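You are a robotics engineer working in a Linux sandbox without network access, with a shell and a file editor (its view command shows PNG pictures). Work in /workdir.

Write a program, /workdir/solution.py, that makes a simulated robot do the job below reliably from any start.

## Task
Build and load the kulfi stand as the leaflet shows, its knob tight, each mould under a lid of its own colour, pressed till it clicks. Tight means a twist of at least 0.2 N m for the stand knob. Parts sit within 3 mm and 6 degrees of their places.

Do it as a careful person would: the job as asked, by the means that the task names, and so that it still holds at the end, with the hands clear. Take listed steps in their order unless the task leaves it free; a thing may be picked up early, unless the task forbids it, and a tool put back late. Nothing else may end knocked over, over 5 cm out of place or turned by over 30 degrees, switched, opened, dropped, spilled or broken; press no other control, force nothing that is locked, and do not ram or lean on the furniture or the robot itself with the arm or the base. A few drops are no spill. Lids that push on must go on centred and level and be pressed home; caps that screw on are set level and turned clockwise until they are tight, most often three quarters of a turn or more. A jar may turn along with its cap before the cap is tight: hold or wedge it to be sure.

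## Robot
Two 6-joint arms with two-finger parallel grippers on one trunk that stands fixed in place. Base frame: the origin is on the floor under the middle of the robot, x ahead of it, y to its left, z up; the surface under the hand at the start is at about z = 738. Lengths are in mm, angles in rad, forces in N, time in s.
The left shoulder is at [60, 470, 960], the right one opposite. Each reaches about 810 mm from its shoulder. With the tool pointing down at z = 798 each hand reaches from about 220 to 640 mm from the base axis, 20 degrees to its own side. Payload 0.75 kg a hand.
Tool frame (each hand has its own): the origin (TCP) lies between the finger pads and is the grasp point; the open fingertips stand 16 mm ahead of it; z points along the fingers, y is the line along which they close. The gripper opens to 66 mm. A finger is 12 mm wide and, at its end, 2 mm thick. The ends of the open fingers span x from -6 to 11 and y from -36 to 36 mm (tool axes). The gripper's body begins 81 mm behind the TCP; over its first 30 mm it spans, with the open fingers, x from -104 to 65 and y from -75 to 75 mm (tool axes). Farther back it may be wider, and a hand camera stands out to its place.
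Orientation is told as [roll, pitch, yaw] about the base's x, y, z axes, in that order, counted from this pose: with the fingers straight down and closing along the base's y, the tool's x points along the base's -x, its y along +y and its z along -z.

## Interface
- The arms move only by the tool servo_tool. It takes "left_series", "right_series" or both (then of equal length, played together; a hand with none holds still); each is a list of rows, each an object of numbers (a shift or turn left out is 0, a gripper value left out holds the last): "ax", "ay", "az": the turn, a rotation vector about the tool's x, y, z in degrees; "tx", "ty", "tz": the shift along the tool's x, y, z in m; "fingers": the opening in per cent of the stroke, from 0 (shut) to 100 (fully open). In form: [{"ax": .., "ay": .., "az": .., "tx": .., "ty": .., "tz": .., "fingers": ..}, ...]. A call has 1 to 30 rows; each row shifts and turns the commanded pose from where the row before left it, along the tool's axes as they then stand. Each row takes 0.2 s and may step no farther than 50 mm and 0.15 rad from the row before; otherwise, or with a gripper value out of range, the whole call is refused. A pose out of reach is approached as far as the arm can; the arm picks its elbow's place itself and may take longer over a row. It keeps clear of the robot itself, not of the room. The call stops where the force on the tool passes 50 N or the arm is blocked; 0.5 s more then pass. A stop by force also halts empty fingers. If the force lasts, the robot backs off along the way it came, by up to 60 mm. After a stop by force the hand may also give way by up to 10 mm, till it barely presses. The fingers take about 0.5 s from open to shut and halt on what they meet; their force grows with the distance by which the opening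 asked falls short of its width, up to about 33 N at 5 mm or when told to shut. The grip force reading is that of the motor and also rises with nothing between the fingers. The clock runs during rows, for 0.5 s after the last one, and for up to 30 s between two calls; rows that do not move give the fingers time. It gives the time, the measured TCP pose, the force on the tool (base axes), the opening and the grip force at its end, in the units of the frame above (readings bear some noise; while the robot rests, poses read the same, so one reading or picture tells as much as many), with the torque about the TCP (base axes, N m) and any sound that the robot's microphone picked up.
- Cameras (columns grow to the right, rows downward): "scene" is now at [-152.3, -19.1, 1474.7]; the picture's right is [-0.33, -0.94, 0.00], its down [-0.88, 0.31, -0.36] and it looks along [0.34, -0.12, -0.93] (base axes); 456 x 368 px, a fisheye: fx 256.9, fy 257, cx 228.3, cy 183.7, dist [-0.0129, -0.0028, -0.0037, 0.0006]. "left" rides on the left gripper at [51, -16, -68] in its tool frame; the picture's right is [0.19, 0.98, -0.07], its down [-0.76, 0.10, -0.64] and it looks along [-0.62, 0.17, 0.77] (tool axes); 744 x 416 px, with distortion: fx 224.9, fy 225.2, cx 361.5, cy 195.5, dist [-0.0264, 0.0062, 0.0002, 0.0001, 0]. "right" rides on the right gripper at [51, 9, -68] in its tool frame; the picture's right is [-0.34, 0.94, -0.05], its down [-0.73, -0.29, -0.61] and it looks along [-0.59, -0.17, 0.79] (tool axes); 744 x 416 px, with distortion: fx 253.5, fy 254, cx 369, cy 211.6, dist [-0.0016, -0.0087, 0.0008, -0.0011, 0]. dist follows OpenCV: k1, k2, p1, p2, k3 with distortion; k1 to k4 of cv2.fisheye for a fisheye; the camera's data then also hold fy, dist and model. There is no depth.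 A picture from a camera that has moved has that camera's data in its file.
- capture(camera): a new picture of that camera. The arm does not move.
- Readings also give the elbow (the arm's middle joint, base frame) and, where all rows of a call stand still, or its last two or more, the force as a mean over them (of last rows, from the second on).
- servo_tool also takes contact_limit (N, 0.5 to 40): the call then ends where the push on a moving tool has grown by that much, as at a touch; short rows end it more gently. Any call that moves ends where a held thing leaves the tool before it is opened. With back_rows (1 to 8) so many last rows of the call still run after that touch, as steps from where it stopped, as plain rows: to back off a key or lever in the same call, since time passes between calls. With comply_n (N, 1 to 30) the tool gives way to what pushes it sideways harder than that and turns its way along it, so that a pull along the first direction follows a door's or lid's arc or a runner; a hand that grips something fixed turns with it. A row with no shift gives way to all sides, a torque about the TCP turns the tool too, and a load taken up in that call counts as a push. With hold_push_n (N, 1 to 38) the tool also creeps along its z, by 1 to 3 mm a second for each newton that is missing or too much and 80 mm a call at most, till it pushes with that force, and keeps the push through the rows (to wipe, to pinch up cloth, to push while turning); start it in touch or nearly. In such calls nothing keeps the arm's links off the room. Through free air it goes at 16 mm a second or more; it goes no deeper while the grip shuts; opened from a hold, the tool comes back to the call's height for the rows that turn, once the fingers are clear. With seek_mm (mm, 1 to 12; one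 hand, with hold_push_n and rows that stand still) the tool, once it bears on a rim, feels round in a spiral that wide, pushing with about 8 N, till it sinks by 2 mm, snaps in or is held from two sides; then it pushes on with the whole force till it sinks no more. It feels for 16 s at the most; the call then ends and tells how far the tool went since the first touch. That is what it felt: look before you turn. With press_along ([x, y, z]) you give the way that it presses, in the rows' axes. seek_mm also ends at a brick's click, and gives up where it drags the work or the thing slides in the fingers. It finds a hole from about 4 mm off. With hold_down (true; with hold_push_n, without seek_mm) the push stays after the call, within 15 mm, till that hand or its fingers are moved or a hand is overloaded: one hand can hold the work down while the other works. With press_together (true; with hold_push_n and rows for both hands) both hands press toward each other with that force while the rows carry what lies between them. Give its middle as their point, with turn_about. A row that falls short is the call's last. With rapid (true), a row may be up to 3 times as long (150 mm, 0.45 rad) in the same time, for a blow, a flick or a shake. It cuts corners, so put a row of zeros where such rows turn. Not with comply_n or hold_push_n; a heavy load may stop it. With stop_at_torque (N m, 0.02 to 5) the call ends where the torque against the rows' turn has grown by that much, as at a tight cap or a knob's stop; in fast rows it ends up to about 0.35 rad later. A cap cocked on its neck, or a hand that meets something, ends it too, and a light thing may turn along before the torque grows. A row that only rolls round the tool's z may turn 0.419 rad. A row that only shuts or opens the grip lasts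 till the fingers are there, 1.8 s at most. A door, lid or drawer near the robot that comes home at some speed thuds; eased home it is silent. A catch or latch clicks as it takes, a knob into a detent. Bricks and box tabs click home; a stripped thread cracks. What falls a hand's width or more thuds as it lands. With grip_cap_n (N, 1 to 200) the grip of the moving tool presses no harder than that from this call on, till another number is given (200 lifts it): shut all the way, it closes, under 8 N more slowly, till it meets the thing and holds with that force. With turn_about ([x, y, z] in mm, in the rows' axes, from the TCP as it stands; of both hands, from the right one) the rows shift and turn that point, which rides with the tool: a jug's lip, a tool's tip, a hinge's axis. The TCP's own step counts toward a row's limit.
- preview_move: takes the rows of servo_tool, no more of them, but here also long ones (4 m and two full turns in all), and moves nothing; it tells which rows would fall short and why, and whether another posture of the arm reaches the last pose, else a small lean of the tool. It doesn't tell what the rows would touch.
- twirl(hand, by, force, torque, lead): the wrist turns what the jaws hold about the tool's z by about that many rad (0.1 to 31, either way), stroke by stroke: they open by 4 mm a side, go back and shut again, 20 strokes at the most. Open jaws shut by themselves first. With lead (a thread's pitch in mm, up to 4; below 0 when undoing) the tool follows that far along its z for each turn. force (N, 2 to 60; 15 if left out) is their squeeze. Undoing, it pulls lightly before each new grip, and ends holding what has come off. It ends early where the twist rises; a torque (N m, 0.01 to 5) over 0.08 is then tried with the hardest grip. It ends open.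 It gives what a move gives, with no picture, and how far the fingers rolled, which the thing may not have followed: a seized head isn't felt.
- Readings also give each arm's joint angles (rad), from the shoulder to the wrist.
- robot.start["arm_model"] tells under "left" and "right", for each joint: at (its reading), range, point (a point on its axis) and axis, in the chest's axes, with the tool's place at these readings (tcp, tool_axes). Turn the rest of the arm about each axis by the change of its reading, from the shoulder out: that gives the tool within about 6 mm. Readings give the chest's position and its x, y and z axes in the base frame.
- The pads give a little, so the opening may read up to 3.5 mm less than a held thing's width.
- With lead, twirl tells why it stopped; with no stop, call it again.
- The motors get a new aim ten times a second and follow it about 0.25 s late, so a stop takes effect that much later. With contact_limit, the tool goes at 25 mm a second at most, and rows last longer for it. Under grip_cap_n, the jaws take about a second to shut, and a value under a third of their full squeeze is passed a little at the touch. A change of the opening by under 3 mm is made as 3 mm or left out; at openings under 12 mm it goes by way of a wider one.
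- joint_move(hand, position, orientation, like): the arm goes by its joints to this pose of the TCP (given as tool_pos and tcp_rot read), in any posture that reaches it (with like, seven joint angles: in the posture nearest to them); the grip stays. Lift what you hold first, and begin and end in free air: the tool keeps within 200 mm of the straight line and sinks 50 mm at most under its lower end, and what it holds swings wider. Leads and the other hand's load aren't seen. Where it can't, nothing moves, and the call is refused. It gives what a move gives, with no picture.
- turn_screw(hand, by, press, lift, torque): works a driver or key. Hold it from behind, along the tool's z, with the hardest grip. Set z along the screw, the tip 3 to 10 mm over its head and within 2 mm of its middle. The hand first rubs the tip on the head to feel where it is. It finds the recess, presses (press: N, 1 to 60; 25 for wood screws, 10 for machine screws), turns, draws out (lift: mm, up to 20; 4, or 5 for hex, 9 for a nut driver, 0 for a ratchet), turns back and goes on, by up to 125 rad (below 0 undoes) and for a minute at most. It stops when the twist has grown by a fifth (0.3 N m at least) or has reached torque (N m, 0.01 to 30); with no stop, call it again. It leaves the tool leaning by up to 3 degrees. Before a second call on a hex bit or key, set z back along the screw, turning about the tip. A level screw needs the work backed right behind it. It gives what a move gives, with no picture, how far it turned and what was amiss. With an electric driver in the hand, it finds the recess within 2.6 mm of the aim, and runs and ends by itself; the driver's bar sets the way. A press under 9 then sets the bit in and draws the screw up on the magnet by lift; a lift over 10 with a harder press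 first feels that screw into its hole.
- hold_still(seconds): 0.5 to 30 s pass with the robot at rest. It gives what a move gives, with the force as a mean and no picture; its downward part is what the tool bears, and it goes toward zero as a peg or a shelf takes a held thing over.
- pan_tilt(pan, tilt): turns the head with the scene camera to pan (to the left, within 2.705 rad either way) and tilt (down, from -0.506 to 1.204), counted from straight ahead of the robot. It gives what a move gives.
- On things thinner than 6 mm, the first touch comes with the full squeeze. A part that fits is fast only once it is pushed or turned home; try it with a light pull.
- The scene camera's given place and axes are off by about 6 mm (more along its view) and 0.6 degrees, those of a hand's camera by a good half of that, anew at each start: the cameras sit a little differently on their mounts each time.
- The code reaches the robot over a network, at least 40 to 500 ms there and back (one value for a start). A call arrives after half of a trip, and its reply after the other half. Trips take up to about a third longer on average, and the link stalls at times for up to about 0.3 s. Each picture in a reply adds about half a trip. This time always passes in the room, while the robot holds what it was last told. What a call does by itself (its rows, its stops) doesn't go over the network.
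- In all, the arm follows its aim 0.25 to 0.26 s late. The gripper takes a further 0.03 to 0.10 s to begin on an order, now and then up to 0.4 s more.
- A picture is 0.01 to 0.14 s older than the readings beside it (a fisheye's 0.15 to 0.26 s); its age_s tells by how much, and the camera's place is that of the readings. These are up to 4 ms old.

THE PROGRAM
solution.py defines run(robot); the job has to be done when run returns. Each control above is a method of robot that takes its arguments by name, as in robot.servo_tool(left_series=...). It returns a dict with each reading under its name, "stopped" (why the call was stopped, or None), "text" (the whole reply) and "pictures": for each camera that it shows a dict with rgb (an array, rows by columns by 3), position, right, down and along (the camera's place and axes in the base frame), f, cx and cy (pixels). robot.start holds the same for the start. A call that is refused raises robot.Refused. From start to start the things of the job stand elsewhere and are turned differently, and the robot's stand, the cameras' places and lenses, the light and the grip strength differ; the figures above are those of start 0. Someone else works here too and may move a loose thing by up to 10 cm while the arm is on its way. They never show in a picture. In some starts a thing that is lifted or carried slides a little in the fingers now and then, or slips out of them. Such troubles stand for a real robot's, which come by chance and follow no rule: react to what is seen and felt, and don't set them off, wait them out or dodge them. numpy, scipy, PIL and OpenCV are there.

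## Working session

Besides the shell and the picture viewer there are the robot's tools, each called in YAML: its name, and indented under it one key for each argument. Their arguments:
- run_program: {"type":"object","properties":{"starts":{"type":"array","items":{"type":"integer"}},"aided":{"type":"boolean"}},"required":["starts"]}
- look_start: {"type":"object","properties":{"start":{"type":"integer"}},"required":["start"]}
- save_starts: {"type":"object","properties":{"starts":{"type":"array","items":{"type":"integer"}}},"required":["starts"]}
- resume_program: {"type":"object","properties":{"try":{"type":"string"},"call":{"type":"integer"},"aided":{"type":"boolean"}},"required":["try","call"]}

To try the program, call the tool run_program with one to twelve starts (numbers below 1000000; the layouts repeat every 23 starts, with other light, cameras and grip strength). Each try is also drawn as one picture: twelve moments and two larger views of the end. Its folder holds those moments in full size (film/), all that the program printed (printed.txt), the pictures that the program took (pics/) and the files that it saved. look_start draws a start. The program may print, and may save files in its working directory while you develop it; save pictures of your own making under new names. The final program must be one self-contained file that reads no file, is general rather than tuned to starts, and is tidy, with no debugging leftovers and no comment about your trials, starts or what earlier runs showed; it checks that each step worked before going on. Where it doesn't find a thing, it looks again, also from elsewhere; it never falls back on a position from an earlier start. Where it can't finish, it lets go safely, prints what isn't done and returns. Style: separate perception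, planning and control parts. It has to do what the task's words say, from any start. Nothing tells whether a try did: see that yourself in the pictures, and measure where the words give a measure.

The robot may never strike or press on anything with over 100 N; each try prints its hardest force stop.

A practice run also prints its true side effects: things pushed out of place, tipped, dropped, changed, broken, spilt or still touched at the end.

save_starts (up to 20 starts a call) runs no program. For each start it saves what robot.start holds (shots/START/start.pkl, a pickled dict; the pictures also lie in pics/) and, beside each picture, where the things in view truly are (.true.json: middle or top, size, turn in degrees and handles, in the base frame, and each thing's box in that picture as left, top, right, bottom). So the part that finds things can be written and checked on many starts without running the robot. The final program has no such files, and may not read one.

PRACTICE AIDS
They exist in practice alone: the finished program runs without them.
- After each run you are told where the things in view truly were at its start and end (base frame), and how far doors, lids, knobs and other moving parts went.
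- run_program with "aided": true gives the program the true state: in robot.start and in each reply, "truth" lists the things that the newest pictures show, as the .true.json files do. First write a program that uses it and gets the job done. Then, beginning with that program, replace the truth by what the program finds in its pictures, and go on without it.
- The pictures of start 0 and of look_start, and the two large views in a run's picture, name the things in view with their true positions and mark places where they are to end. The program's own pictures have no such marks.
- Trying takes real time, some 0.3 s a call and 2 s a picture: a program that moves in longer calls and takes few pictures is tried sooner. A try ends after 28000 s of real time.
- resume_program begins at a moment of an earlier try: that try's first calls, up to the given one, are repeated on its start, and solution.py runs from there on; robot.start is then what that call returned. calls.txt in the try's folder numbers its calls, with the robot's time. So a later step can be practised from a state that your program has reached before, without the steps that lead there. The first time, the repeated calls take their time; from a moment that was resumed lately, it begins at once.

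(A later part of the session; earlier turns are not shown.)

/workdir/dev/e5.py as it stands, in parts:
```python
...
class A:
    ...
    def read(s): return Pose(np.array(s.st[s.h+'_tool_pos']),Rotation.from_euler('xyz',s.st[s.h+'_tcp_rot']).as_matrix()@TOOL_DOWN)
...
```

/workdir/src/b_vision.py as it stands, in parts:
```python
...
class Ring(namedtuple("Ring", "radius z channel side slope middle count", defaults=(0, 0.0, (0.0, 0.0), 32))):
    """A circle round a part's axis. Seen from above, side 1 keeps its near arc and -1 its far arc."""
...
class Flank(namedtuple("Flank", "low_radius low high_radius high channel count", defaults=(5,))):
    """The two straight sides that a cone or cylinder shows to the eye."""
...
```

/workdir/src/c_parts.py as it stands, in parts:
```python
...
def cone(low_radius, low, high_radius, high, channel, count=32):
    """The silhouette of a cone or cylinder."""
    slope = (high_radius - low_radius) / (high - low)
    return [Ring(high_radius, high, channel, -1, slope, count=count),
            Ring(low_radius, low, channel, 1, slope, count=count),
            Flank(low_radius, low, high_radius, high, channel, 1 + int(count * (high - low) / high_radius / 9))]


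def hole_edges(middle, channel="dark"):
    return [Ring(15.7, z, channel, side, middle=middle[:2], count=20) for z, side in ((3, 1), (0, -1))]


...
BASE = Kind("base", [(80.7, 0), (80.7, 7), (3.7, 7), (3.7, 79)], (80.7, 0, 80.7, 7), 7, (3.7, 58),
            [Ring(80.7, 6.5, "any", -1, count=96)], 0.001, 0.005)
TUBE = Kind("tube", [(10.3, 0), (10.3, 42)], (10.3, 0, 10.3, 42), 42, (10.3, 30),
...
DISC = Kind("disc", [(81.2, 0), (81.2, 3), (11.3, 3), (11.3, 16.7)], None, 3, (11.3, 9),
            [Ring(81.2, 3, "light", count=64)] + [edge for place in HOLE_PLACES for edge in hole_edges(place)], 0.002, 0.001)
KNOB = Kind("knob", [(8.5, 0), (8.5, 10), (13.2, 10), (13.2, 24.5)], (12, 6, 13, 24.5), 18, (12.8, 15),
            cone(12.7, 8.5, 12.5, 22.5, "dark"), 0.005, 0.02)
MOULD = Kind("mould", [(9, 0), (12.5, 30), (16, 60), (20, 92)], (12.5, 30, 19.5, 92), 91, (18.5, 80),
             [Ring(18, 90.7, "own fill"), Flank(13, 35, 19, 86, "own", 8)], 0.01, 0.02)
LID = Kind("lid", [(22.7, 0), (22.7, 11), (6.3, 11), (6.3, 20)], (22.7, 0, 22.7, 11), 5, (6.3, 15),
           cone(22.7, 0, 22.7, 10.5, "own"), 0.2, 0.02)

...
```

```bash
cd /workdir && cat src/e_planning.py src/f_control.py dev/e6.py
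```

```text
# ----------------------------------------------------------------------------------------------
# Planning: free room, viewpoints, grasps and routes
# ----------------------------------------------------------------------------------------------

# Boxes round the gripper's rail, the housing behind it and the wrist: spans in x, y and z.
HAND_BOXES = [((-35, 35), (-75, 75), (-111, -81)), ((-104, -35), (-30, 30), (-120, -90)),
              ((-35, 35), (-35, 35), (-230, -200))]

LEFT_WALL = 590.0           # y
LEAFLETS = 715.0            # x of their foot, from where they lean back
PLATFORM = (215.0, 835.0)   # x of the front edge and z of the top of the robot's own platform
TRAY = 9.0                  # thickness


def hand_points(model, gap):
    """Points on a hand with its camera, in the tool frame."""
    boxes = HAND_BOXES + [model.mount().p[:, None] + [(-10, 17), (-12, 12), (-20, 10)]]
    grids = [itertools.product(*(np.linspace(low, high, 2 + int((high - low) / 32)) for low, high in box))
             for box in boxes]
    return np.concatenate([finger_points(gap, -1), finger_points(gap, 1), list(itertools.chain(*grids))])


class Room:
    """What a hand keeps clear of: the furniture, and the given parts as upright columns."""

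    def __init__(self, floor, parts):
        self.floor = floor
        self.columns = np.array([
            [*part.at(z) + UP * radius * part.scale * length(part.pose.R[:2, 2]), radius * part.scale]
            for part in parts for radius, z in part.kind.profile[1::2]]).reshape(-1, 4)

    def clearance(self, points):
        x, y, z = points.reshape(-1, 3).T
        beside = np.hypot(x[:, None] - self.columns[:, 0], y[:, None] - self.columns[:, 1]) - self.columns[:, 3]
        gaps = [np.maximum(beside, z[:, None] - self.columns[:, 2]), z - self.floor, LEFT_WALL - y,
                LEAFLETS + 0.4 * (z - self.floor) - x, np.maximum(x - PLATFORM[0], z - PLATFORM[1])]
        return min(gap.min(initial=np.inf) for gap in gaps)


def viewpoint(model, target, yaw, lean, distance, gaze=20 * DEG):
    """The tool pose that shows a target at some distance, by the angle gaze off the fingers' way."""
    axes = tool_axes(yaw, lean)
    return Pose(target - axes @ (model.mount().p + distance * np.array([-np.sin(gaze), 0, np.cos(gaze)])), axes)


def straight(model, start, end):
    """Joint angles along a straight line between two tool poses."""
    spin = turn_vector(end.R @ start.R.T)
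    shares = np.linspace(0, 1, 2 + int(length(end.p - start.p) / 10 + length(spin) / 0.1))
    return np.array([model.angles(Pose(start.p + share * (end.p - start.p), turn(share * spin) @ start.R))
                     for share in shares])


def route(model, room, points, start, goal, spare=20.0):
    """Legs of joint angles: straight up, across above all that is in the way, and straight down."""
    for height in min(start.p[2], goal.p[2]) + np.arange(0, 400, 15):
        up, down = (straight(model, end, end.moved(UP * max(height - end.p[2], 0))) for end in (start, goal))
        across = np.linspace(up[-1], down[-1], 24)
        if all(room.clearance(model.tool(q).at(points)) > spare for q in across):
            return [up, across, down[::-1]]
    return None


# ----------------------------------------------------------------------------------------------
# Control: one arm
# ----------------------------------------------------------------------------------------------

class Trouble(Exception):
    """A step did not work."""


class Arm:
    """Moves an arm by its joints and makes up for their softness and friction."""

    STIFFNESS = np.array([43, 265, 227, 10.4, 37, 10.4]) * 1000     # N mm / rad
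    DESCENT = np.array([1, 1, 1, 1, -1, 1])                         # how joints turn as the tool sinks

    def __init__(self, robot, name):
        self.robot, self.name = robot, name
        self.model = ArmModel(robot.start, name)
        self.reading = robot.joint_move(hand=name, position=robot.start[f"{name}_tool_pos"], orientation=[0, 0, 0],
                                        like=robot.start[f"{name}_joint angles"])
        self.aim = self.model.inverse(Pose(read_pose(robot.start, name).p, TOOL_DOWN))
        self.goal = self.angles()
        self.direction = self.DESCENT
        self.trim = np.zeros(6)

    def angles(self):
        return self.model.inverse(read_pose(self.reading, self.name))

    def pose(self):
        return self.model.tool(self.angles())

    def gap(self):
        return self.reading[f"{self.name}_finger_gap"]

    def lag(self, q):
        """How far the joints come to rest off their aim, given the way they last turned."""
        reach = length(level(self.model.forward(q).p - self.model.shoulder))
        return np.where(self.direction > 0, [-2.5, 4, -1, -2, -2, -2], [2.5, 4 + 0.085 * reach, 11, 2, 5, 3]) / 1000

    def send(self, aims, gap=None):
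        """Plays joint aims as rows of servo_tool and returns what the robot replied."""
        rows = []
        for aim in aims:
            whole = self.model.forward(self.aim).inverse() @ self.model.forward(aim)
            count = 1 + int(max(length(whole.p) / 45, length(turn_vector(whole.R)) / 0.135))
            for q in np.linspace(self.aim, aim, count + 1)[1:]:
                step = self.model.forward(self.aim).inverse() @ self.model.forward(q)
                values = np.concatenate([step.p / 1000, turn_vector(step.R) / DEG]).tolist()
                rows.append(dict(zip(("tx", "ty", "tz", "ax", "ay", "az"), values)))
                self.aim = q
        if gap is not None:
            rows[0]["fingers"] = float(np.clip(100 * gap / OPEN, 0, 100))
        text = ""
        for first in range(0, len(rows), 30):
            self.reading = self.robot.servo_tool(**{f"{self.name}_series": rows[first:first + 30]})
            text += self.reading["text"]
            if self.reading["stopped"] or "out of reach" in text:
                self.aim = self.goal = self.angles()
                raise Trouble(f"the {self.name} arm stopped: {self.reading['stopped'] or 'out of reach'}")
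        return text

    def follow(self, legs, step=30.0, gap=None):
        """Goes along legs of joint angles, each eased in and out, by at most step mm a row."""
        aims = []
        for leg in legs:
            leg = np.vstack([self.goal, leg])
            strides = length(np.diff(self.model.forward(leg).p, axis=0)) + 100 * length(np.diff(leg, axis=0))
            way = np.concatenate([[0], np.cumsum(strides)])
            times = np.linspace(0, 1, 2 + int(1.5 * way[-1] / step + min(way[-1], 2)))[1:]
            for gone in way[-1] * times**2 * (3 - 2 * times):
                q = np.array([np.interp(gone, way, angles) for angles in leg.T])
                self.direction = np.where(abs(q - self.goal) > 1e-4, np.sign(q - self.goal), self.direction)
                self.goal = q
                aims.append(q - self.lag(q) + self.trim)
        return self.send(aims + aims[-1:], gap)

    def travel(self, goal, room, points, spare=20.0):
        legs = route(self.model, room, points, self.model.tool(self.goal), goal, spare)
        if legs is None:
            raise Trouble(f"the {self.name} hand has no free way")
        self.trim = np.zeros(6)
        self.follow(legs)


import pickle
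cn=dict(yell='yellow',mang='yellow',pink='pink',rose='pink',gree='green',pist='green')
def true_parts(T):
    u=sum(t['size'][0] for t in T if 'disc' in t['name'] or 'base' in t['name'])/2/162.2;out=[]
    for t in T:
        n=t['name'];k=LID if 'lid' in n else DISC if 'disc' in n else BASE if 'base' in n else TUBE if 'tube' in n else KNOB if 'knob' in n else MOULD
        p=Part(k,cn.get(n[:4]));p.scale=u;p.pose=upright(t['centre'][:2]+[t['foot_top_z'][0]],t['yaw']*DEG);p.tilt=t['tilt'];out.append(p)
    return out
def run(robot):
    arms={h:Arm(robot,h) for h in HANDS};log=[]
    robot.pan_tilt(pan=.05,tilt=.8)
    park={h:Pose(np.array([270,sg*440,1000.]),tool_axes(0)) for h,sg in zip(HANDS,(1,-1))}
    for h,a in arms.items(): a.follow([a.model.angles(park[h])])
    r=robot.capture(camera='scene');P=true_parts(r['truth']);log.append(('scene',r['pictures']['scene'],None))
    room=Room(750,P)
    tg=dict(left=np.mean([p.at(p.kind.focus) for p in P if p.colour],0),right=[p.pose.p for p in P if p.kind is DISC][0])
    lids=np.mean([p.pose.p for p in P if p.kind is LID],0)
    for (h,a),sg in zip(arms.items(),(1,-1)):
        own=tg[h];other=[p.pose.p for p in P if p.kind is BASE][0]
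        V=[(own,0,30,330),(own,-30,20,260),(own,-85,0,250),(own,0,5,230),(own,85,0,250),(own,55,25,280),(other,45,15,300),(other,-5,15,260)]
        if h=='left': V.insert(0,(np.array([780,150,800.]),20,35,300))
        for t,yaw,lean,d in V:
            pose=viewpoint(a.model,t,bearing(t-a.model.shoulder)+sg*yaw*DEG,lean*DEG,d)
            q=a.model.angles(pose);p2=a.model.tool(q);pts=hand_points(a.model,OPEN);c=room.clearance(p2.at(pts))
            if c<40 or a.model.margin(q)<-.08: print('skip',h,yaw,round(c),round(a.model.margin(q),2));continue
            a.travel(p2,room,pts,35)
            log.append((h,robot.capture(camera=h)['pictures'][h],dict(a.reading)))
        a.travel(park[h],room,pts,35)
    pickle.dump((dict(robot.start),r['truth'],log),open('log.pkl','wb'))
```

```bash
cd /workdir/dev && cat common.py t3.py t4.py t5.py; cat ../mont.py 2>/dev/null || cat mont.py
```

```text
import pickle,sys,glob,time
exec(''.join(open(f).read() for f in sorted(glob.glob('/workdir/src/*.py'))))
exec(open('/workdir/dev/e6.py').read().split('def run')[0])
np.set_printoptions(suppress=True,linewidth=220,precision=2)
def dots(im,view,shape,pose,u,col,k=1,r=10):
    for p in view.project(pose.at(outline(view,shape,pose,u).points)): cv2.circle(im,tuple((((p+.5)*k-.5)*16).clip(-1e5,1e5).astype(int).tolist()),r,col,-1,cv2.LINE_AA,4)
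def save(ims,cols,name='a',sc=1):
    h=max(i.shape[0] for i in ims);w=max(i.shape[1] for i in ims);M=np.zeros((-(-len(ims)//cols)*h,cols*w,3),np.uint8)
    for k,i in enumerate(ims): r,c=divmod(k,cols);M[r*h:r*h+i.shape[0],c*w:c*w+i.shape[1]]=i
    cv2.imwrite(f'/workdir/v/{name}.png',cv2.resize(M,None,fx=sc,fy=sc,interpolation=cv2.INTER_AREA)[...,::-1])
def surveys(only=None):
    for s in only or (3,4,6,8,9,12,14,15,17,19,21,23):
        st,T,log=pickle.load(open(f'/workdir/runs/011_start{s}/log.pkl','rb'));yield s,st,true_parts(T),log
from common import *
def do_survey(st,log):
    head=HeadModel();M={h:ArmModel(st,h) for h in HANDS}
    v=head.view(log[0][1]);paint_masks(v,740);parts=[p for p in spot_kit(v,740) if p.kind is not TUBE]
    for h in HANDS: M[h].find_mount([p for c,p,r in log if c==h],[read_pose(r,h) for c,p,r in log if c==h])
    views=[M[c].view(p,66) for c,p,r in log[2:]+log[1:2]]
    sc=head.view(log[0][1]);S=calibrate(sc,views,parts)
    return head,M,parts,sc,views,S
def truth_errors(parts,P):
    A=np.array([p.at(p.kind.focus) for p in parts]);T=[min((a for a in P if str(a)==str(p)),key=lambda a:length(a.pose.p-p.pose.p)) for p in parts]
    B=np.array([a.at(a.kind.focus) for a in T]);ok=np.array([a.tilt==0 for a in T])
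    r=Rotation.align_vectors(level(B[ok]-B[ok].mean(0)),level(A[ok]-A[ok].mean(0)))[0]
    X=Pose(B[ok].mean(0)-r.apply(A[ok].mean(0)),r.as_matrix())
    return X,(X.at(A)-B)*ok[:,None],T
if __name__=='__main__':
  for s,st,P,log in surveys([int(a) for a in sys.argv[1:]]):
    t0=time.time();head,M,parts,sc,views,S=do_survey(st,log)
    X,E,T=truth_errors(parts,P)
    res={}
    for g in S: res.setdefault(g.view,[]).extend(np.sum((g.pixels-g.view.project(g.part.pose.at(g.points*g.part.scale)))*g.normals,1))
    print(s,'%.0fs u %.3f/%.3f'%(time.time()-t0,parts[0].scale,P[0].scale),'tilt',turn_vector(X.R)[:2]*1e3,'err',abs(E).max(0),'n',*[sum(g.view is v for g in S) for v in [sc]+views],'res %.2f'%max(np.median(np.abs(r)) for r in res.values()),'lidtilt %.0f'%max(abs(np.arccos(p.pose.R[2,2])/DEG-t.tilt) for p,t in zip(parts,T)))
    if len(sys.argv)==2:
        ims=[]
        for v in views:
            im=(v.rgb*(.6+.4*v.clear[...,None])+40*(1-v.clear[...,None])).astype(np.uint8)
            for p in parts:
                if in_view(v,p): dots(im,v,p.edges,p.pose,p.scale,(0,255,255) if any(g.view is v and g.part is p for g in S) else (255,0,0),r=16)
            ims.append(im)
        save(ims,4,sc=.6)
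        for p,e in zip(parts,E): print(p,e)
        for h in HANDS: print(M[h].errors/np.repeat([.001,.001,1,1,.001],3),M[h].mount_shift)
from t3 import *
from multiprocessing import Pool
import collections
def one(s):
    cv2.setNumThreads(1)
    s,st,P,log=next(surveys([s]))
    head,M,parts,sc,views,S=do_survey(st,log);X,E,T=truth_errors(parts,P);res={};rows=[]
    for g in S:
        p=g.part;W=p.pose.at(g.points*p.scale);r=np.sum((g.pixels-g.view.project(W))*g.normals,1);res.setdefault(g.view,[]).extend(r)
        if g.view.fisheye: continue
        bs=edge_slopes(g.view,W,g.normals,W)[:,:3]@p.pose.R;L=g.points.copy();eye=p.pose.local(g.view.pose.p)
        if p.kind is DISC:
            h=length(L[:,:2])<78;L[h]-=HOLE_PLACES[length(L[h,None]-HOLE_PLACES).argmin(1)]
        o=unit(level(L));near=np.sum(o*(eye-g.points),1)>0
        rings={round(e.z,1) for e in p.edges if isinstance(e,Ring)}
        for l,oo,n,b,rr in zip(L,o,near,bs,r):
            key=(str(p),round(length(l[:2]),1),round(l[2],1),'near' if n else 'far') if round(l[2],1) in rings else (str(p),0,round(l[2]/25)*25,'flank')
            rows.append((key,b@oo,b[2],rr))
    txt=' '.join(map(str,(s,'u %.3f/%.3f'%(parts[0].scale,P[0].scale),'err',abs(E).max(0),'res',*['%.1f'%np.median(np.abs(r)) for r in res.values()],'lidtilt %.0f'%max(abs(np.arccos(p.pose.R[2,2])/DEG-t.tilt) for p,t in zip(parts,T)))))
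    return txt,rows,[(p.kind.name,e) for p,e,t in zip(parts,E,T) if t.tilt==0],np.array([M[h].errors for h in HANDS])
with Pool(2) as pool: out=pool.map(one,(3,4,6,8,9,12,14,15,17,19,21,23))
R=collections.defaultdict(list);K=collections.defaultdict(list)
for t,rows,E,_ in out:
    print(t)
    for k,*a in rows: R[k].append(a)
    for k,e in E: K[k].append(e)
for k,e in K.items(): print(k,np.mean(e,0),np.std(e,0))
print(np.mean([o[3] for o in out],0)/np.resize(np.repeat([.001,.001,1,1,.001,.001,.001],3),out[0][3].shape[1]))
for k,a in sorted(R.items()):
    a=np.array(a);a=a[abs(a[:,2])<2.5]
    if len(a)>150 and len(sys.argv)>1: print(*k,len(a),'med %.2f mad %.2f'%(np.median(a[:,2]),np.median(abs(a[:,2]-np.median(a[:,2])))),'dr,dz',np.linalg.solve(a[:,:2].T@a[:,:2]+np.eye(2)*3,a[:,:2].T@a[:,2]))
from common import *
Q=pickle.load(open('poses.pkl','rb'));kind=eval(sys.argv[1]);n=int(sys.argv[2]);ims=[]
for s,st,P,log in surveys():
    views=[View(p) for c,p,r in log[2:]+log[1:2]];p=[p for p in P if p.kind is kind][0];C=[]
    for v,q in zip(views,Q[s]):
        v.pose=Pose(*q);px=v.project(p.pose.at(p.surface()))
        if v.pose.local(p.pose.p)[2]>0 and px.min()>2 and px[:,0].max()<740 and px[:,1].max()<200: C.append((v.pixel_size(p.pose.p),v,px))
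    if not C: continue
    d,v,px=min(C,key=lambda c:c[0]);k=int(sys.argv[3])/(np.ptp(px,axis=0).max()+14);im=cv2.resize(v.rgb.astype(np.uint8),None,fx=k,fy=k,interpolation=cv2.INTER_CUBIC)
    dots(im,v,p.edges,p.pose,p.scale,(255,0,0),k,12);a,b=((px.min(0)-7)*k).clip(0).astype(int),((px.max(0)+7)*k).astype(int);ims.append((d,im[a[1]:b[1],a[0]:b[0]]))
save([i for d,i in sorted(ims,key=lambda a:a[0])[:n]],int(sys.argv[4]),sys.argv[5])
import sys,cv2,numpy as np
# usage: mont.py out cols scale files...
out,cols,sc=sys.argv[1],int(sys.argv[2]),float(sys.argv[3])
ims=[]
for f in sys.argv[4:]:
    crop=None
    if ':' in f:
        f,c=f.split(':'); crop=[int(x) for x in c.split(',')]
    im=cv2.imread(f)
    if crop: im=im[crop[1]:crop[3],crop[0]:crop[2]]
    im=cv2.resize(im,None,fx=sc,fy=sc,interpolation=cv2.INTER_CUBIC if sc>1 else cv2.INTER_AREA)
    cv2.putText(im,'/'.join(f.split('/')[-3:]).replace('/pics','').replace('.png',''),(3,12),0,0.4,(0,255,255),1)
    ims.append(im)
h=max(i.shape[0] for i in ims);w=max(i.shape[1] for i in ims)
rows=(len(ims)+cols-1)//cols
M=np.zeros((rows*h,cols*w,3),np.uint8)
for k,i in enumerate(ims):
    r,c=divmod(k,cols);M[r*h:r*h+i.shape[0],c*w:c*w+i.shape[1]]=i
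cv2.imwrite(out,M)
```

View /workdir/start0/pics/000_scene.png

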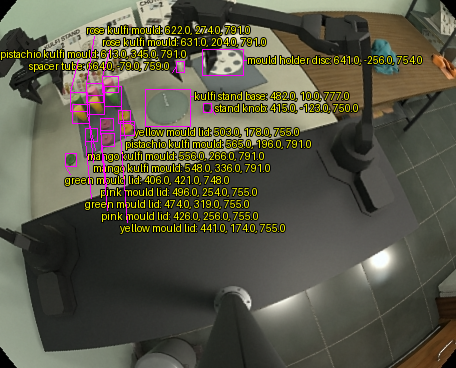

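```bash
cd /workdir && cat shots/0/pics/000_scene.true.json | head -c 3500; ls shots/0 shots/0/pics runs/011_start3 runs/011_start3/pics
```

```text
{"time_s": 0.0, "things": [{"name": "kulfi stand base", "centre": [482.0, 10.0, 777.0], "size": [162.0, 162.0, 79.0], "yaw": -87.0, "tilt": 0, "foot_top_z": [738.0, 817.0], "box": [145, 89, 190, 126]}, {"name": "spacer tube", "centre": [664.0, -79.0, 759.0], "size": [21.0, 21.0, 42.0], "yaw": -166.0, "tilt": 0, "foot_top_z": [738.0, 780.0], "box": [176, 61, 184, 72]}, {"name": "mould holder disc", "centre": [641.0, -256.0, 754.0], "size": [162.0, 162.0, 17.0], "yaw": 1.0, "tilt": 0, "foot_top_z": [745.0, 762.0], "box": [202, 49, 243, 75]}, {"name": "pistachio kulfi mould", "centre": [613.0, 345.0, 791.0], "size": [40.0, 40.0, 92.0], "yaw": 40.0, "tilt": 0, "foot_top_z": [745.0, 837.0], "box": [70, 92, 87, 111]}, {"name": "rose kulfi mould", "centre": [631.0, 204.0, 791.0], "size": [40.0, 40.0, 92.0], "yaw": -66.0, "tilt": 0, "foot_top_z": [745.0, 837.0], "box": [102, 76, 118, 92]}, {"name": "mango kulfi mould", "centre": [556.0, 266.0, 791.0], "size": [40.0, 40.0, 92.0], "yaw": -63.0, "tilt": 0, "foot_top_z": [745.0, 837.0], "box": [87, 95, 104, 114]}, {"name": "pistachio kulfi mould", "centre": [565.0, 196.0, 791.0], "size": [40.0, 40.0, 92.0], "yaw": -18.0, "tilt": 0, "foot_top_z": [745.0, 837.0], "box": [104, 86, 121, 106]}, {"name": "rose kulfi mould", "centre": [622.0, 274.0, 791.0], "size": [40.0, 40.0, 92.0], "yaw": -121.0, "tilt": 0, "foot_top_z": [745.0, 837.0], "box": [86, 83, 103, 102]}, {"name": "mango kulfi mould", "centre": [548.0, 336.0, 791.0], "size": [40.0, 40.0, 92.0], "yaw": -171.0, "tilt": 0, "foot_top_z": [745.0, 837.0], "box": [72, 104, 89, 123]}, {"name": "stand knob", "centre": [415.0, -123.0, 750.0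], "size": [26.0, 26.0, 25.0], "yaw": -39.0, "tilt": 0, "foot_top_z": [738.0, 762.0], "box": [203, 103, 211, 112]}, {"name": "green mould lid", "centre": [406.0, 421.0, 748.0], "size": [46.0, 46.0, 20.0], "yaw": -169.0, "tilt": 0, "foot_top_z": [738.0, 758.0], "box": [65, 153, 76, 166]}, {"name": "pink mould lid", "centre": [496.0, 254.0, 755.0], "size": [46.0, 46.0, 20.0], "yaw": 100.0, "tilt": 0, "foot_top_z": [745.0, 765.0], "box": [100, 118, 113, 130]}, {"name": "yellow mould lid", "centre": [503.0, 178.0, 755.0], "size": [46.0, 46.0, 20.0], "yaw": 56.0, "tilt": 0, "foot_top_z": [745.0, 765.0], "box": [118, 110, 130, 123]}, {"name": "green mould lid", "centre": [474.0, 319.0, 755.0], "size": [46.0, 46.0, 20.0], "yaw": -90.0, "tilt": 0, "foot_top_z": [745.0, 765.0], "box": [85, 128, 97, 141]}, {"name": "pink mould lid", "centre": [426.0, 256.0, 755.0], "size": [46.0, 46.0, 20.0], "yaw": 102.0, "tilt": 0, "foot_top_z": [745.0, 765.0], "box": [101, 133, 114, 146]}, {"name": "yellow mould lid", "centre": [441.0, 174.0, 755.0], "size": [46.0, 46.0, 20.0], "yaw": -7.0, "tilt": 0, "foot_top_z": [745.0, 765.0], "box": [120, 121, 134, 135]}]}runs/011_start3:
calls.txt
film
film.png
log.pkl
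pics
printed.txt
solution.py

runs/011_start3/pics:
000_left.json
000_left.png
000_right.json
000_right.png
000_scene.json
000_scene.png
009_scene.json
009_scene.png
013_left.json
013_left.png
016_left.json
016_left.png
018_left.json
018_left.png
021_left.json
021_left.png
024_left.json
024_left.png
027_left.json
027_left.png
029_left.json
029_left.png
032_left.json
032_left.png
034_left.json
034_left.png
040_right.json
040_right.png
042_right.json
042_right.png
045_right.json
045_right.png
048_right.json
048_right.png
051_right.json
051_right.png
053_right.json
053_right.png
056_right.json
056_right.png
058_right.json
058_right.png

shots/0:
pics
start.pkl

shots/0/pics:
000_left.json
000_left.png
000_left.true.json
000_right.json
000_right.png
000_right.true.json
000_scene.json
000_scene.png
000_scene.true.json
```

```bash
cd /workdir && python mont.py v/a.png 2 1 runs/011_start3/pics/{009_scene,013_left,024_left,034_left,048_right,058_right}.png
```

```text
(no output)
```

View /workdir/v/a.png

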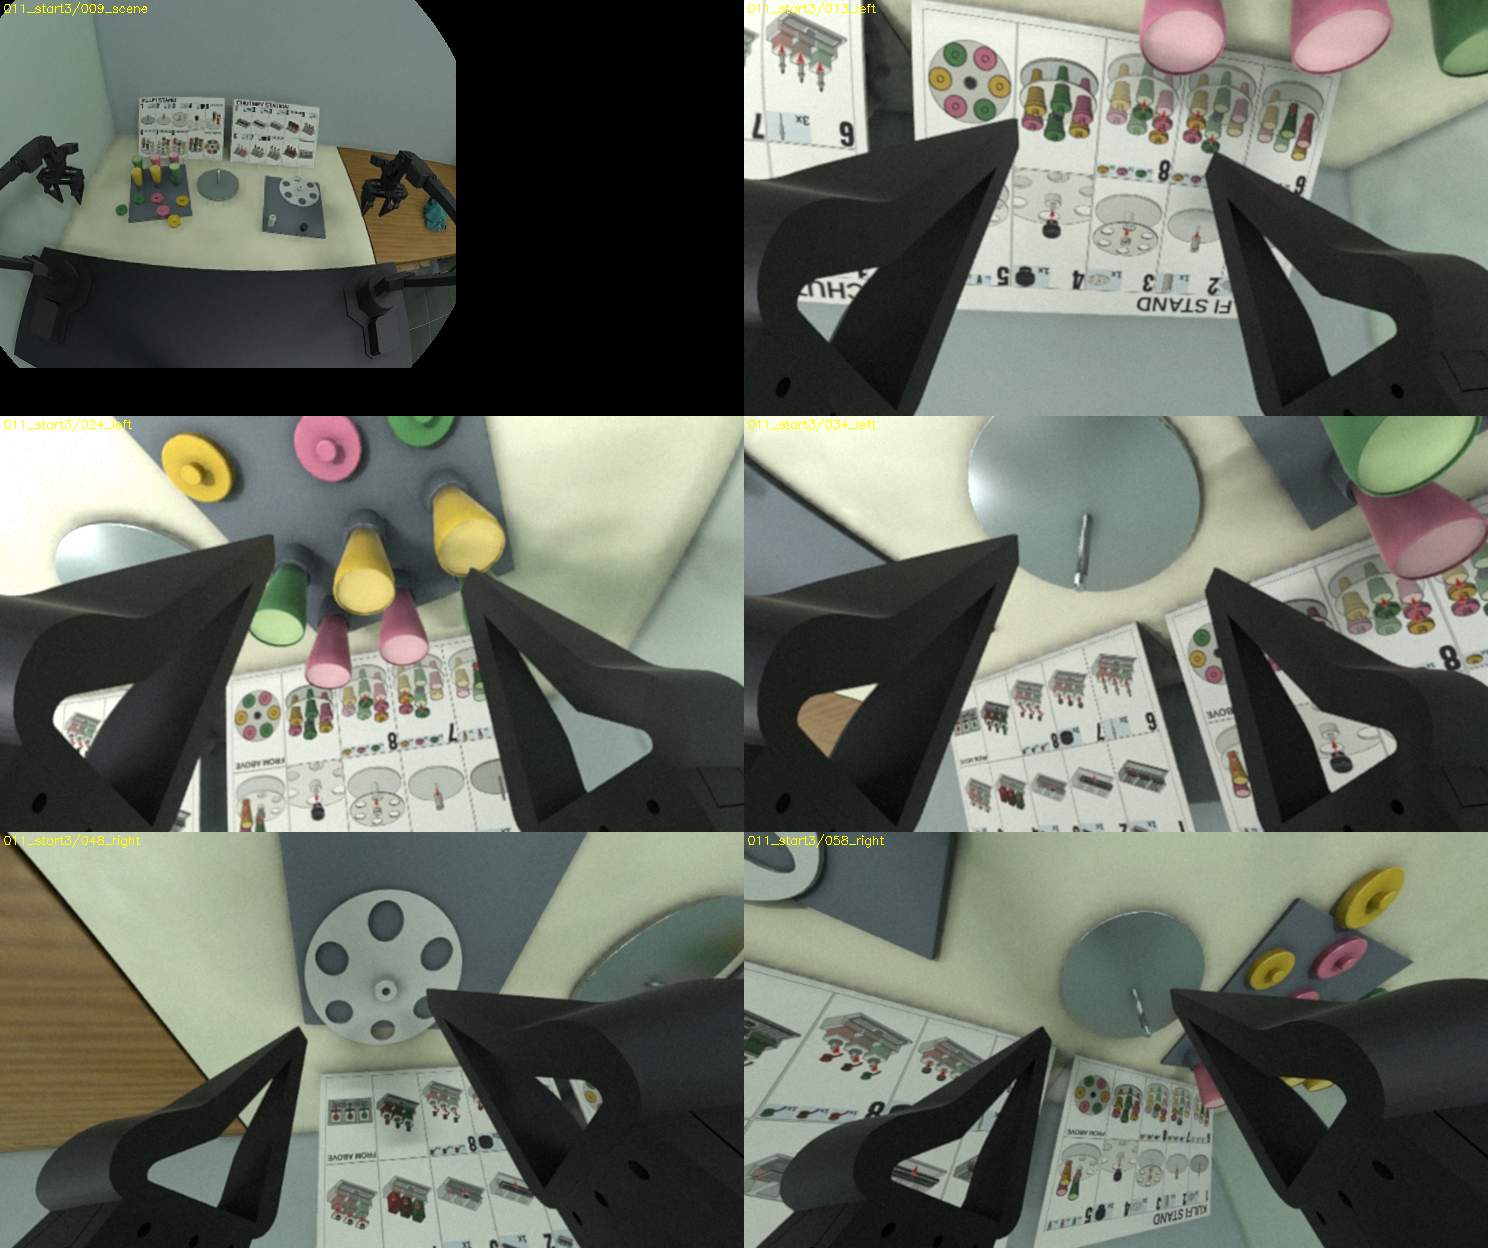

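```bash
cd /workdir && python - <<'E'
import re
f='src/c_parts.py';s=open(f).read()
s=s.replace('''    return [Ring(15.7, z, channel, side, middle=middle[:2], count=20) for z, side in ((3, 1), (0, -1))]''','''    return [Ring(15.7, 2.5, channel, middle=middle[:2], count=20)]''')
s=s.replace('Ring(80.7, 6.5, "any", -1, count=96)','Ring(80.9, 8, "any", -1, count=96)')
s=s.replace('Ring(81.2, 3, "light", count=64)','Ring(81.2, 2.5, "light", count=64)')
s=s.replace('cone(12.7, 8.5, 12.5, 22.5, "dark")','cone(13.1, 7.8, 13.1, 21.8, "dark")')
s=s.replace('Ring(18, 90.7, "own fill"), Flank(13, 35, 19, 86, "own", 8)','Ring(17.8, 90.7, "own fill"), Flank(13.1, 35, 19.8, 86, "own", 8)')
s=s.replace('cone(22.7, 0, 22.7, 10.5, "own")','cone(22.0, 0, 22.4, 10.1, "own")')
open(f,'w').write(s)
E
cd dev && time OMP_NUM_THREADS=1 python t4.py v
```

```text
3 u 1.077/1.076 err [1.07 1.05 5.56] res 0.3 0.3 0.4 0.5 0.3 0.5 0.4 0.5 0.4 0.2 0.2 0.3 0.2 0.2 0.2 0.2 0.2 0.8 lidtilt 13
4 u 1.017/1.017 err [1.23 1.33 1.31] res 0.3 0.4 0.5 0.5 0.5 0.5 0.3 0.3 0.4 0.2 0.2 0.4 0.3 0.4 0.4 0.3 0.3 0.5 lidtilt 2
6 u 1.068/1.073 err [1.5  1.16 2.23] res 0.3 0.3 0.4 0.4 0.4 0.3 0.3 0.2 0.2 0.2 0.2 0.1 0.2 0.2 0.2 0.3 0.3 0.4 lidtilt 8
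8 u 1.046/1.048 err [1.06 1.14 1.03] res 0.3 0.3 0.4 0.4 0.3 0.4 0.4 0.3 0.3 0.2 0.2 0.2 0.1 0.2 0.2 0.2 0.3 0.4 lidtilt 4
9 u 0.981/0.983 err [0.62 0.72 1.15] res 0.4 0.3 0.5 0.4 0.5 0.4 0.4 0.3 0.4 0.2 0.2 0.2 0.1 0.2 0.1 0.2 0.3 0.5 lidtilt 6
12 u 1.125/1.131 err [0.85 1.32 2.25] res 0.3 0.3 0.4 0.4 0.4 0.4 0.3 0.2 0.3 0.2 0.2 0.2 0.3 0.3 0.3 0.2 0.4 0.4 lidtilt 2
14 u 1.088/1.088 err [1.58 1.29 4.26] res 0.2 0.4 0.4 0.4 0.5 0.4 0.3 0.3 0.5 0.2 0.3 0.2 0.5 0.2 0.2 0.5 0.3 0.5 lidtilt 5
15 u 0.992/0.993 err [0.93 0.79 1.26] res 0.3 0.4 0.4 0.5 0.6 0.4 0.4 0.3 0.4 0.2 0.3 0.2 0.4 0.4 0.2 0.3 0.3 0.5 lidtilt 7
17 u 1.108/1.113 err [0.84 1.08 1.66] res 0.3 0.3 0.5 0.3 0.4 0.3 0.3 0.3 0.2 0.3 0.3 0.3 0.2 0.3 0.4 0.3 0.4 lidtilt 2
19 u 1.060/1.060 err [1.37 1.86 3.45] res 0.3 0.4 0.5 0.4 0.5 0.4 0.4 0.3 0.3 0.2 0.3 0.3 0.3 0.4 0.3 0.4 0.3 0.2 lidtilt 8
21 u 1.054/1.051 err [0.69 1.12 1.71] res 0.3 0.3 0.4 0.3 0.3 0.3 0.3 0.2 0.4 0.3 0.2 0.2 0.3 0.3 0.2 0.4 0.2 0.3 lidtilt 3
23 u 0.997/0.999 err [1.22 1.87 3.26] res 0.3 0.3 0.4 0.4 0.4 0.4 0.3 0.3 0.4 0.2 0.4 0.2 0.2 0.1 0.2 0.3 0.3 0.5 lidtilt 10
disc [-0.21  0.01  1.32] [0.27 0.57 1.28]
mould [ 0.34  0.42 -0.93] [0.52 0.41 0.66]
lid [-0.37 -0.49  0.26] [0.39 0.44 0.94]
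base [ 0.03 -0.26  1.15] [0.3  0.55 0.7 ]
knob [-0.03  0.19  1.82] [0.41 0.81 1.27]
[[-3.96  1.36  0.26 12.56 -7.14  2.16  0.47  0.66  0.29  0.19  0.08 -0.09 -3.08 -1.6   0.06]
 [ 1.46  1.39 -1.65 -5.68 -3.36 -0.57  0.98  1.62  0.31 -0.1   0.06 -0.08 -2.72 -1.77 -0.02]]
base 80.9 8.0 far 4572 med 0.03 mad 0.21 dr,dz [ 0.14 -0.12]
disc 15.7 2.5 far 4978 med -0.14 mad 0.20 dr,dz [-0.02 -0.22]
disc 15.7 2.5 near 4386 med -0.10 mad 0.20 dr,dz [-0.01  0.16]
disc 81.2 2.5 far 3247 med 0.06 mad 0.20 dr,dz [0.01 0.12]
disc 81.2 2.5 near 1450 med 0.08 mad 0.22 dr,dz [-0.03 -0.22]
green lid 0 0 flank 435 med 0.03 mad 0.30 dr,dz [0.03 0.3 ]
green lid 22.0 0.0 near 1450 med -0.31 mad 0.35 dr,dz [-0.46 -0.07]
green lid 22.4 10.1 far 1976 med -0.13 mad 0.23 dr,dz [-0.1  -0.09]
green mould 0 50 flank 979 med 0.01 mad 0.38 dr,dz [0.16 0.34]
green mould 0 75 flank 1070 med 0.16 mad 0.40 dr,dz [ 0.3  -0.15]
green mould 17.8 90.7 far 2218 med -0.27 mad 0.36 dr,dz [ 0.3  -0.54]
green mould 17.8 90.7 near 2057 med -0.09 mad 0.32 dr,dz [0.34 0.46]
knob 0 25 flank 248 med 0.16 mad 0.29 dr,dz [ 0.09 -0.09]
knob 13.1 7.8 near 462 med -0.70 mad 0.59 dr,dz [-0.56 -0.26]
knob 13.1 21.8 far 719 med -0.20 mad 0.34 dr,dz [ 0.   -0.33]
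pink lid 0 0 flank 576 med 0.23 mad 0.26 dr,dz [0.23 0.42]
pink lid 22.0 0.0 near 1725 med -0.18 mad 0.37 dr,dz [-0.32 -0.19]
pink lid 22.4 10.1 far 2705 med -0.05 mad 0.22 dr,dz [ 0.04 -0.19]
pink lid 22.4 10.1 near 179 med 0.33 mad 0.26 dr,dz [ 0.34 -0.31]
pink mould 0 50 flank 1019 med 0.02 mad 0.36 dr,dz [0.12 0.08]
pink mould 0 75 flank 1203 med 0.23 mad 0.38 dr,dz [ 0.31 -0.26]
pink mould 17.8 90.7 far 2657 med -0.32 mad 0.32 dr,dz [ 0.1  -0.37]
pink mould 17.8 90.7 near 2450 med -0.17 mad 0.29 dr,dz [0.29 0.43]
yellow lid 0 0 flank 501 med 0.13 mad 0.37 dr,dz [ 0.09 -1.44]
yellow lid 22.0 0.0 near 1493 med -0.38 mad 0.52 dr,dz [-0.25  0.48]
yellow lid 22.4 10.1 far 2460 med -0.28 mad 0.28 dr,dz [-0.01 -0.6 ]
yellow mould 0 50 flank 1183 med 0.21 mad 0.26 dr,dz [0.22 0.01]
yellow mould 0 75 flank 1156 med 0.51 mad 0.42 dr,dz [ 0.49 -0.2 ]
yellow mould 17.8 90.7 far 2540 med -0.09 mad 0.44 dr,dz [ 0.31 -0.4 ]
yellow mould 17.8 90.7 near 2147 med 0.03 mad 0.43 dr,dz [0.35 0.31]
real	1m39.449s
user	3m3.911s
sys	0m7.544s
```

```bash
cd /workdir && cat dev/e5.py | head -70; head -c 1500 runs/011_start3/calls.txt; python - <<'E'
import pickle
st,T,log=pickle.load(open('/workdir/runs/011_start3/log.pkl','rb'))
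print(log[3][2]['text']); print({k:v for k,v in log[3][2].items() if k not in('text','truth','pictures')})
E
```

```text
import pickle
class A:
    def __init__(s,robot,h):
        s.r=robot;s.h=h;s.st=robot.start;s.K=Kinematics(robot.start['arm_model'][h],np.array(robot.start['chest position']))
        s.aim=s.K.inverse(Pose(s.read().p,TOOL_DOWN));s.log=[]
    def read(s): return Pose(np.array(s.st[s.h+'_tool_pos']),Rotation.from_euler('xyz',s.st[s.h+'_tcp_rot']).as_matrix()@TOOL_DOWN)
    def q(s): return s.K.inverse(s.read())
    def play(s,aims,tag='',fingers=None,**k):
        rows=[]
        A=[];prev=s.aim
        for a in aims:
            d=s.K.forward(prev).inverse()@s.K.forward(a);n=int(max(length(d.p)/45,length(turn_vector(d.R))/.135))+1
            A+=list(np.linspace(prev,a,n+1)[1:]);prev=a
        for a in A:
            d=s.K.forward(s.aim).inverse()@s.K.forward(a);s.aim=np.array(a)
            rows.append(dict(zip(('tx','ty','tz','ax','ay','az'),np.r_[d.p/1000,turn_vector(d.R)/DEG].tolist())))
        if fingers is not None: rows[0]['fingers']=fingers
        s.st=s.r.servo_tool(**{s.h+'_series':rows},**k)
        s.log.append((tag,s.aim,s.q(),s.st[s.h+'_contact_force']+s.st[s.h+'_moment'],s.st['stopped']))
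        if s.st['stopped']: s.aim=s.q()
    def go(s,pose,n=20,**k):
        q=s.K.inverse(pose);t=np.linspace(0,1,n+1)[1:];t=t*t*(3-2*t)
        s.play(list(s.aim+t[:,None]*(q-s.aim))+[q],**k)
def run(robot):
    f=open('out.txt','w');np.set_printoptions(suppress=True,linewidth=200,precision=1)
    half=np.array([2,19.5,6,1.8,1.6,1.2])/1e3
    for h,sg in (('right',-1),('left',1)):
        a=A(robot,h);st=robot.start
        p=st[h+'_tool_pos']
        a.st=robot.joint_move(hand=h,position=p,orientation=[0,0,0],like=st[h+'_joint angles'])
        print(a.st['text'][:300],(a.q()-a.aim)*1e3,file=f)
        for P,yaw,lean in (((330,30,900),-sg,0),((330,30,900),-sg,.6),((330,30,900),0,0),((450,sg*300,930),0,0),((450,sg*300,930),1,0),((450,sg*300,930),-1,0),((620,sg*250,930),-sg*.3,.6),((300,sg*400,930),0,0)):
            P=Pose(np.array(P,float),tool_axes(yaw,lean));a.go(P);q=a.aim.copy();L=[]
            for d in (1,-1):
                a.play([q-d*.06]*2+[q-d*k*.01 for k in (4,3,2,1,0,0)]);L.append(a.q()-q)
            print(h,P.p,yaw,lean,'bias',(L[0]+L[1])*500,'half',(L[1]-L[0])*500,file=f)
    f.close()
1 1.0 s joint_move
2 1.9 s joint_move
3 3.1 s pan_tilt
4 8.2 s servo_tool
5 14.8 s servo_tool
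6 16.5 s servo_tool
7 16.6 s capture
8 23.3 s servo_tool
9 25.8 s servo_tool
10 25.9 s capture
11 32.6 s servo_tool
12 32.8 s capture
13 36.9 s servo_tool
14 37.0 s capture
15 40.9 s servo_tool
16 41.1 s capture
17 46.2 s servo_tool
18 46.3 s capture
19 51.4 s servo_tool
20 51.6 s capture
21 55.1 s servo_tool
22 55.2 s capture
23 60.5 s servo_tool
24 60.7 s capture
25 64.6 s servo_tool
26 64.7 s capture
27 71.4 s servo_tool
28 74.3 s servo_tool
29 78.7 s servo_tool
30 78.9 s capture
31 83.0 s servo_tool
32 83.1 s capture
33 87.2 s servo_tool
34 87.4 s capture
35 92.5 s servo_tool
36 92.6 s capture
37 97.9 s servo_tool
38 98.1 s capture
39 101.6 s servo_tool
40 101.9 s capture
41 107.8 s servo_tool
42 108.0 s capture
43 111.9 s servo_tool
44 112.0 s capture
45 118.8 s servo_tool
46 122.4 s servo_tool
time: 36.9
left_tool_pos: [480.8, 339.5, 954.7]
left_tcp_rot: [0.001, -0.346, -0.941]
left_contact_force: [-11.9, 1.0, -2.2]
left_mean force: [-11.54, 1.29, -2.22]
left_moment: [0.06, -0.18, 0.07]
left_finger_gap: 65.9
left_finger_force: 0.0
left_joint angles: [0.197, 0.161, 0.0, 1.765, 0.278, 0.976, -0.873]
left_elbow: [165.3, 449.0, 1247.0]
right_tool_pos: [270.7, -439.6, 1000.8]
right_tcp_rot: [0.005, -0.004, 0.002]
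right_contact_force: [8.5, 2.6, 3.9]
right_mean force: [8.65, 1.88, 3.91]
right_moment: [-0.11, 0.31, -0.02]
right_finger_gap: 65.9
right_finger_force: 0.0
right_joint angles: [0.14, -0.469, 0.0, 2.222, 0.003, 1.388, 0.136]
right_elbow: [-22.1, -480.9, 1254.1]
left joints allow a turn about the tool's z of: [2.094, -3.84]
chest position: [-0.2, 0.2, 960.0]
chest axes: [[1.0, 0.0, 0.0], [0.0, 1.0, 0.0], [0.0, 0.0, 1.0]]
head pan, tilt: [0.051, 0.798]
{'stopped': None, 'time': 36.9, 'left_tool_pos': [480.8, 339.5, 954.7], 'left_tcp_rot': [0.001, -0.346, -0.941], 'left_contact_force': [-11.9, 1.0, -2.2], 'left_mean force': [-11.54, 1.29, -2.22], 'left_moment': [0.06, -0.18, 0.07], 'left_finger_gap': 65.9, 'left_finger_force': 0.0, 'left_joint angles': [0.197, 0.161, 0.0, 1.765, 0.278, 0.976, -0.873], 'left_elbow': [165.3, 449.0, 1247.0], 'right_tool_pos': [270.7, -439.6, 1000.8], 'right_tcp_rot': [0.005, -0.004, 0.002], 'right_contact_force': [8.5, 2.6, 3.9], 'right_mean force': [8.65, 1.88, 3.91], 'right_moment': [-0.11, 0.31, -0.02], 'right_finger_gap': 65.9, 'right_finger_force': 0.0, 'right_joint angles': [0.14, -0.469, 0.0, 2.222, 0.003, 1.388, 0.136], 'right_elbow': [-22.1, -480.9, 1254.1], "left joints allow a turn about the tool's z of": [2.094, -3.84], 'chest position': [-0.2, 0.2, 960.0], 'chest axes': [[1.0, 0.0, 0.0], [0.0, 1.0, 0.0], [0.0, 0.0, 1.0]], 'head pan, tilt': [0.051, 0.798]}
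```

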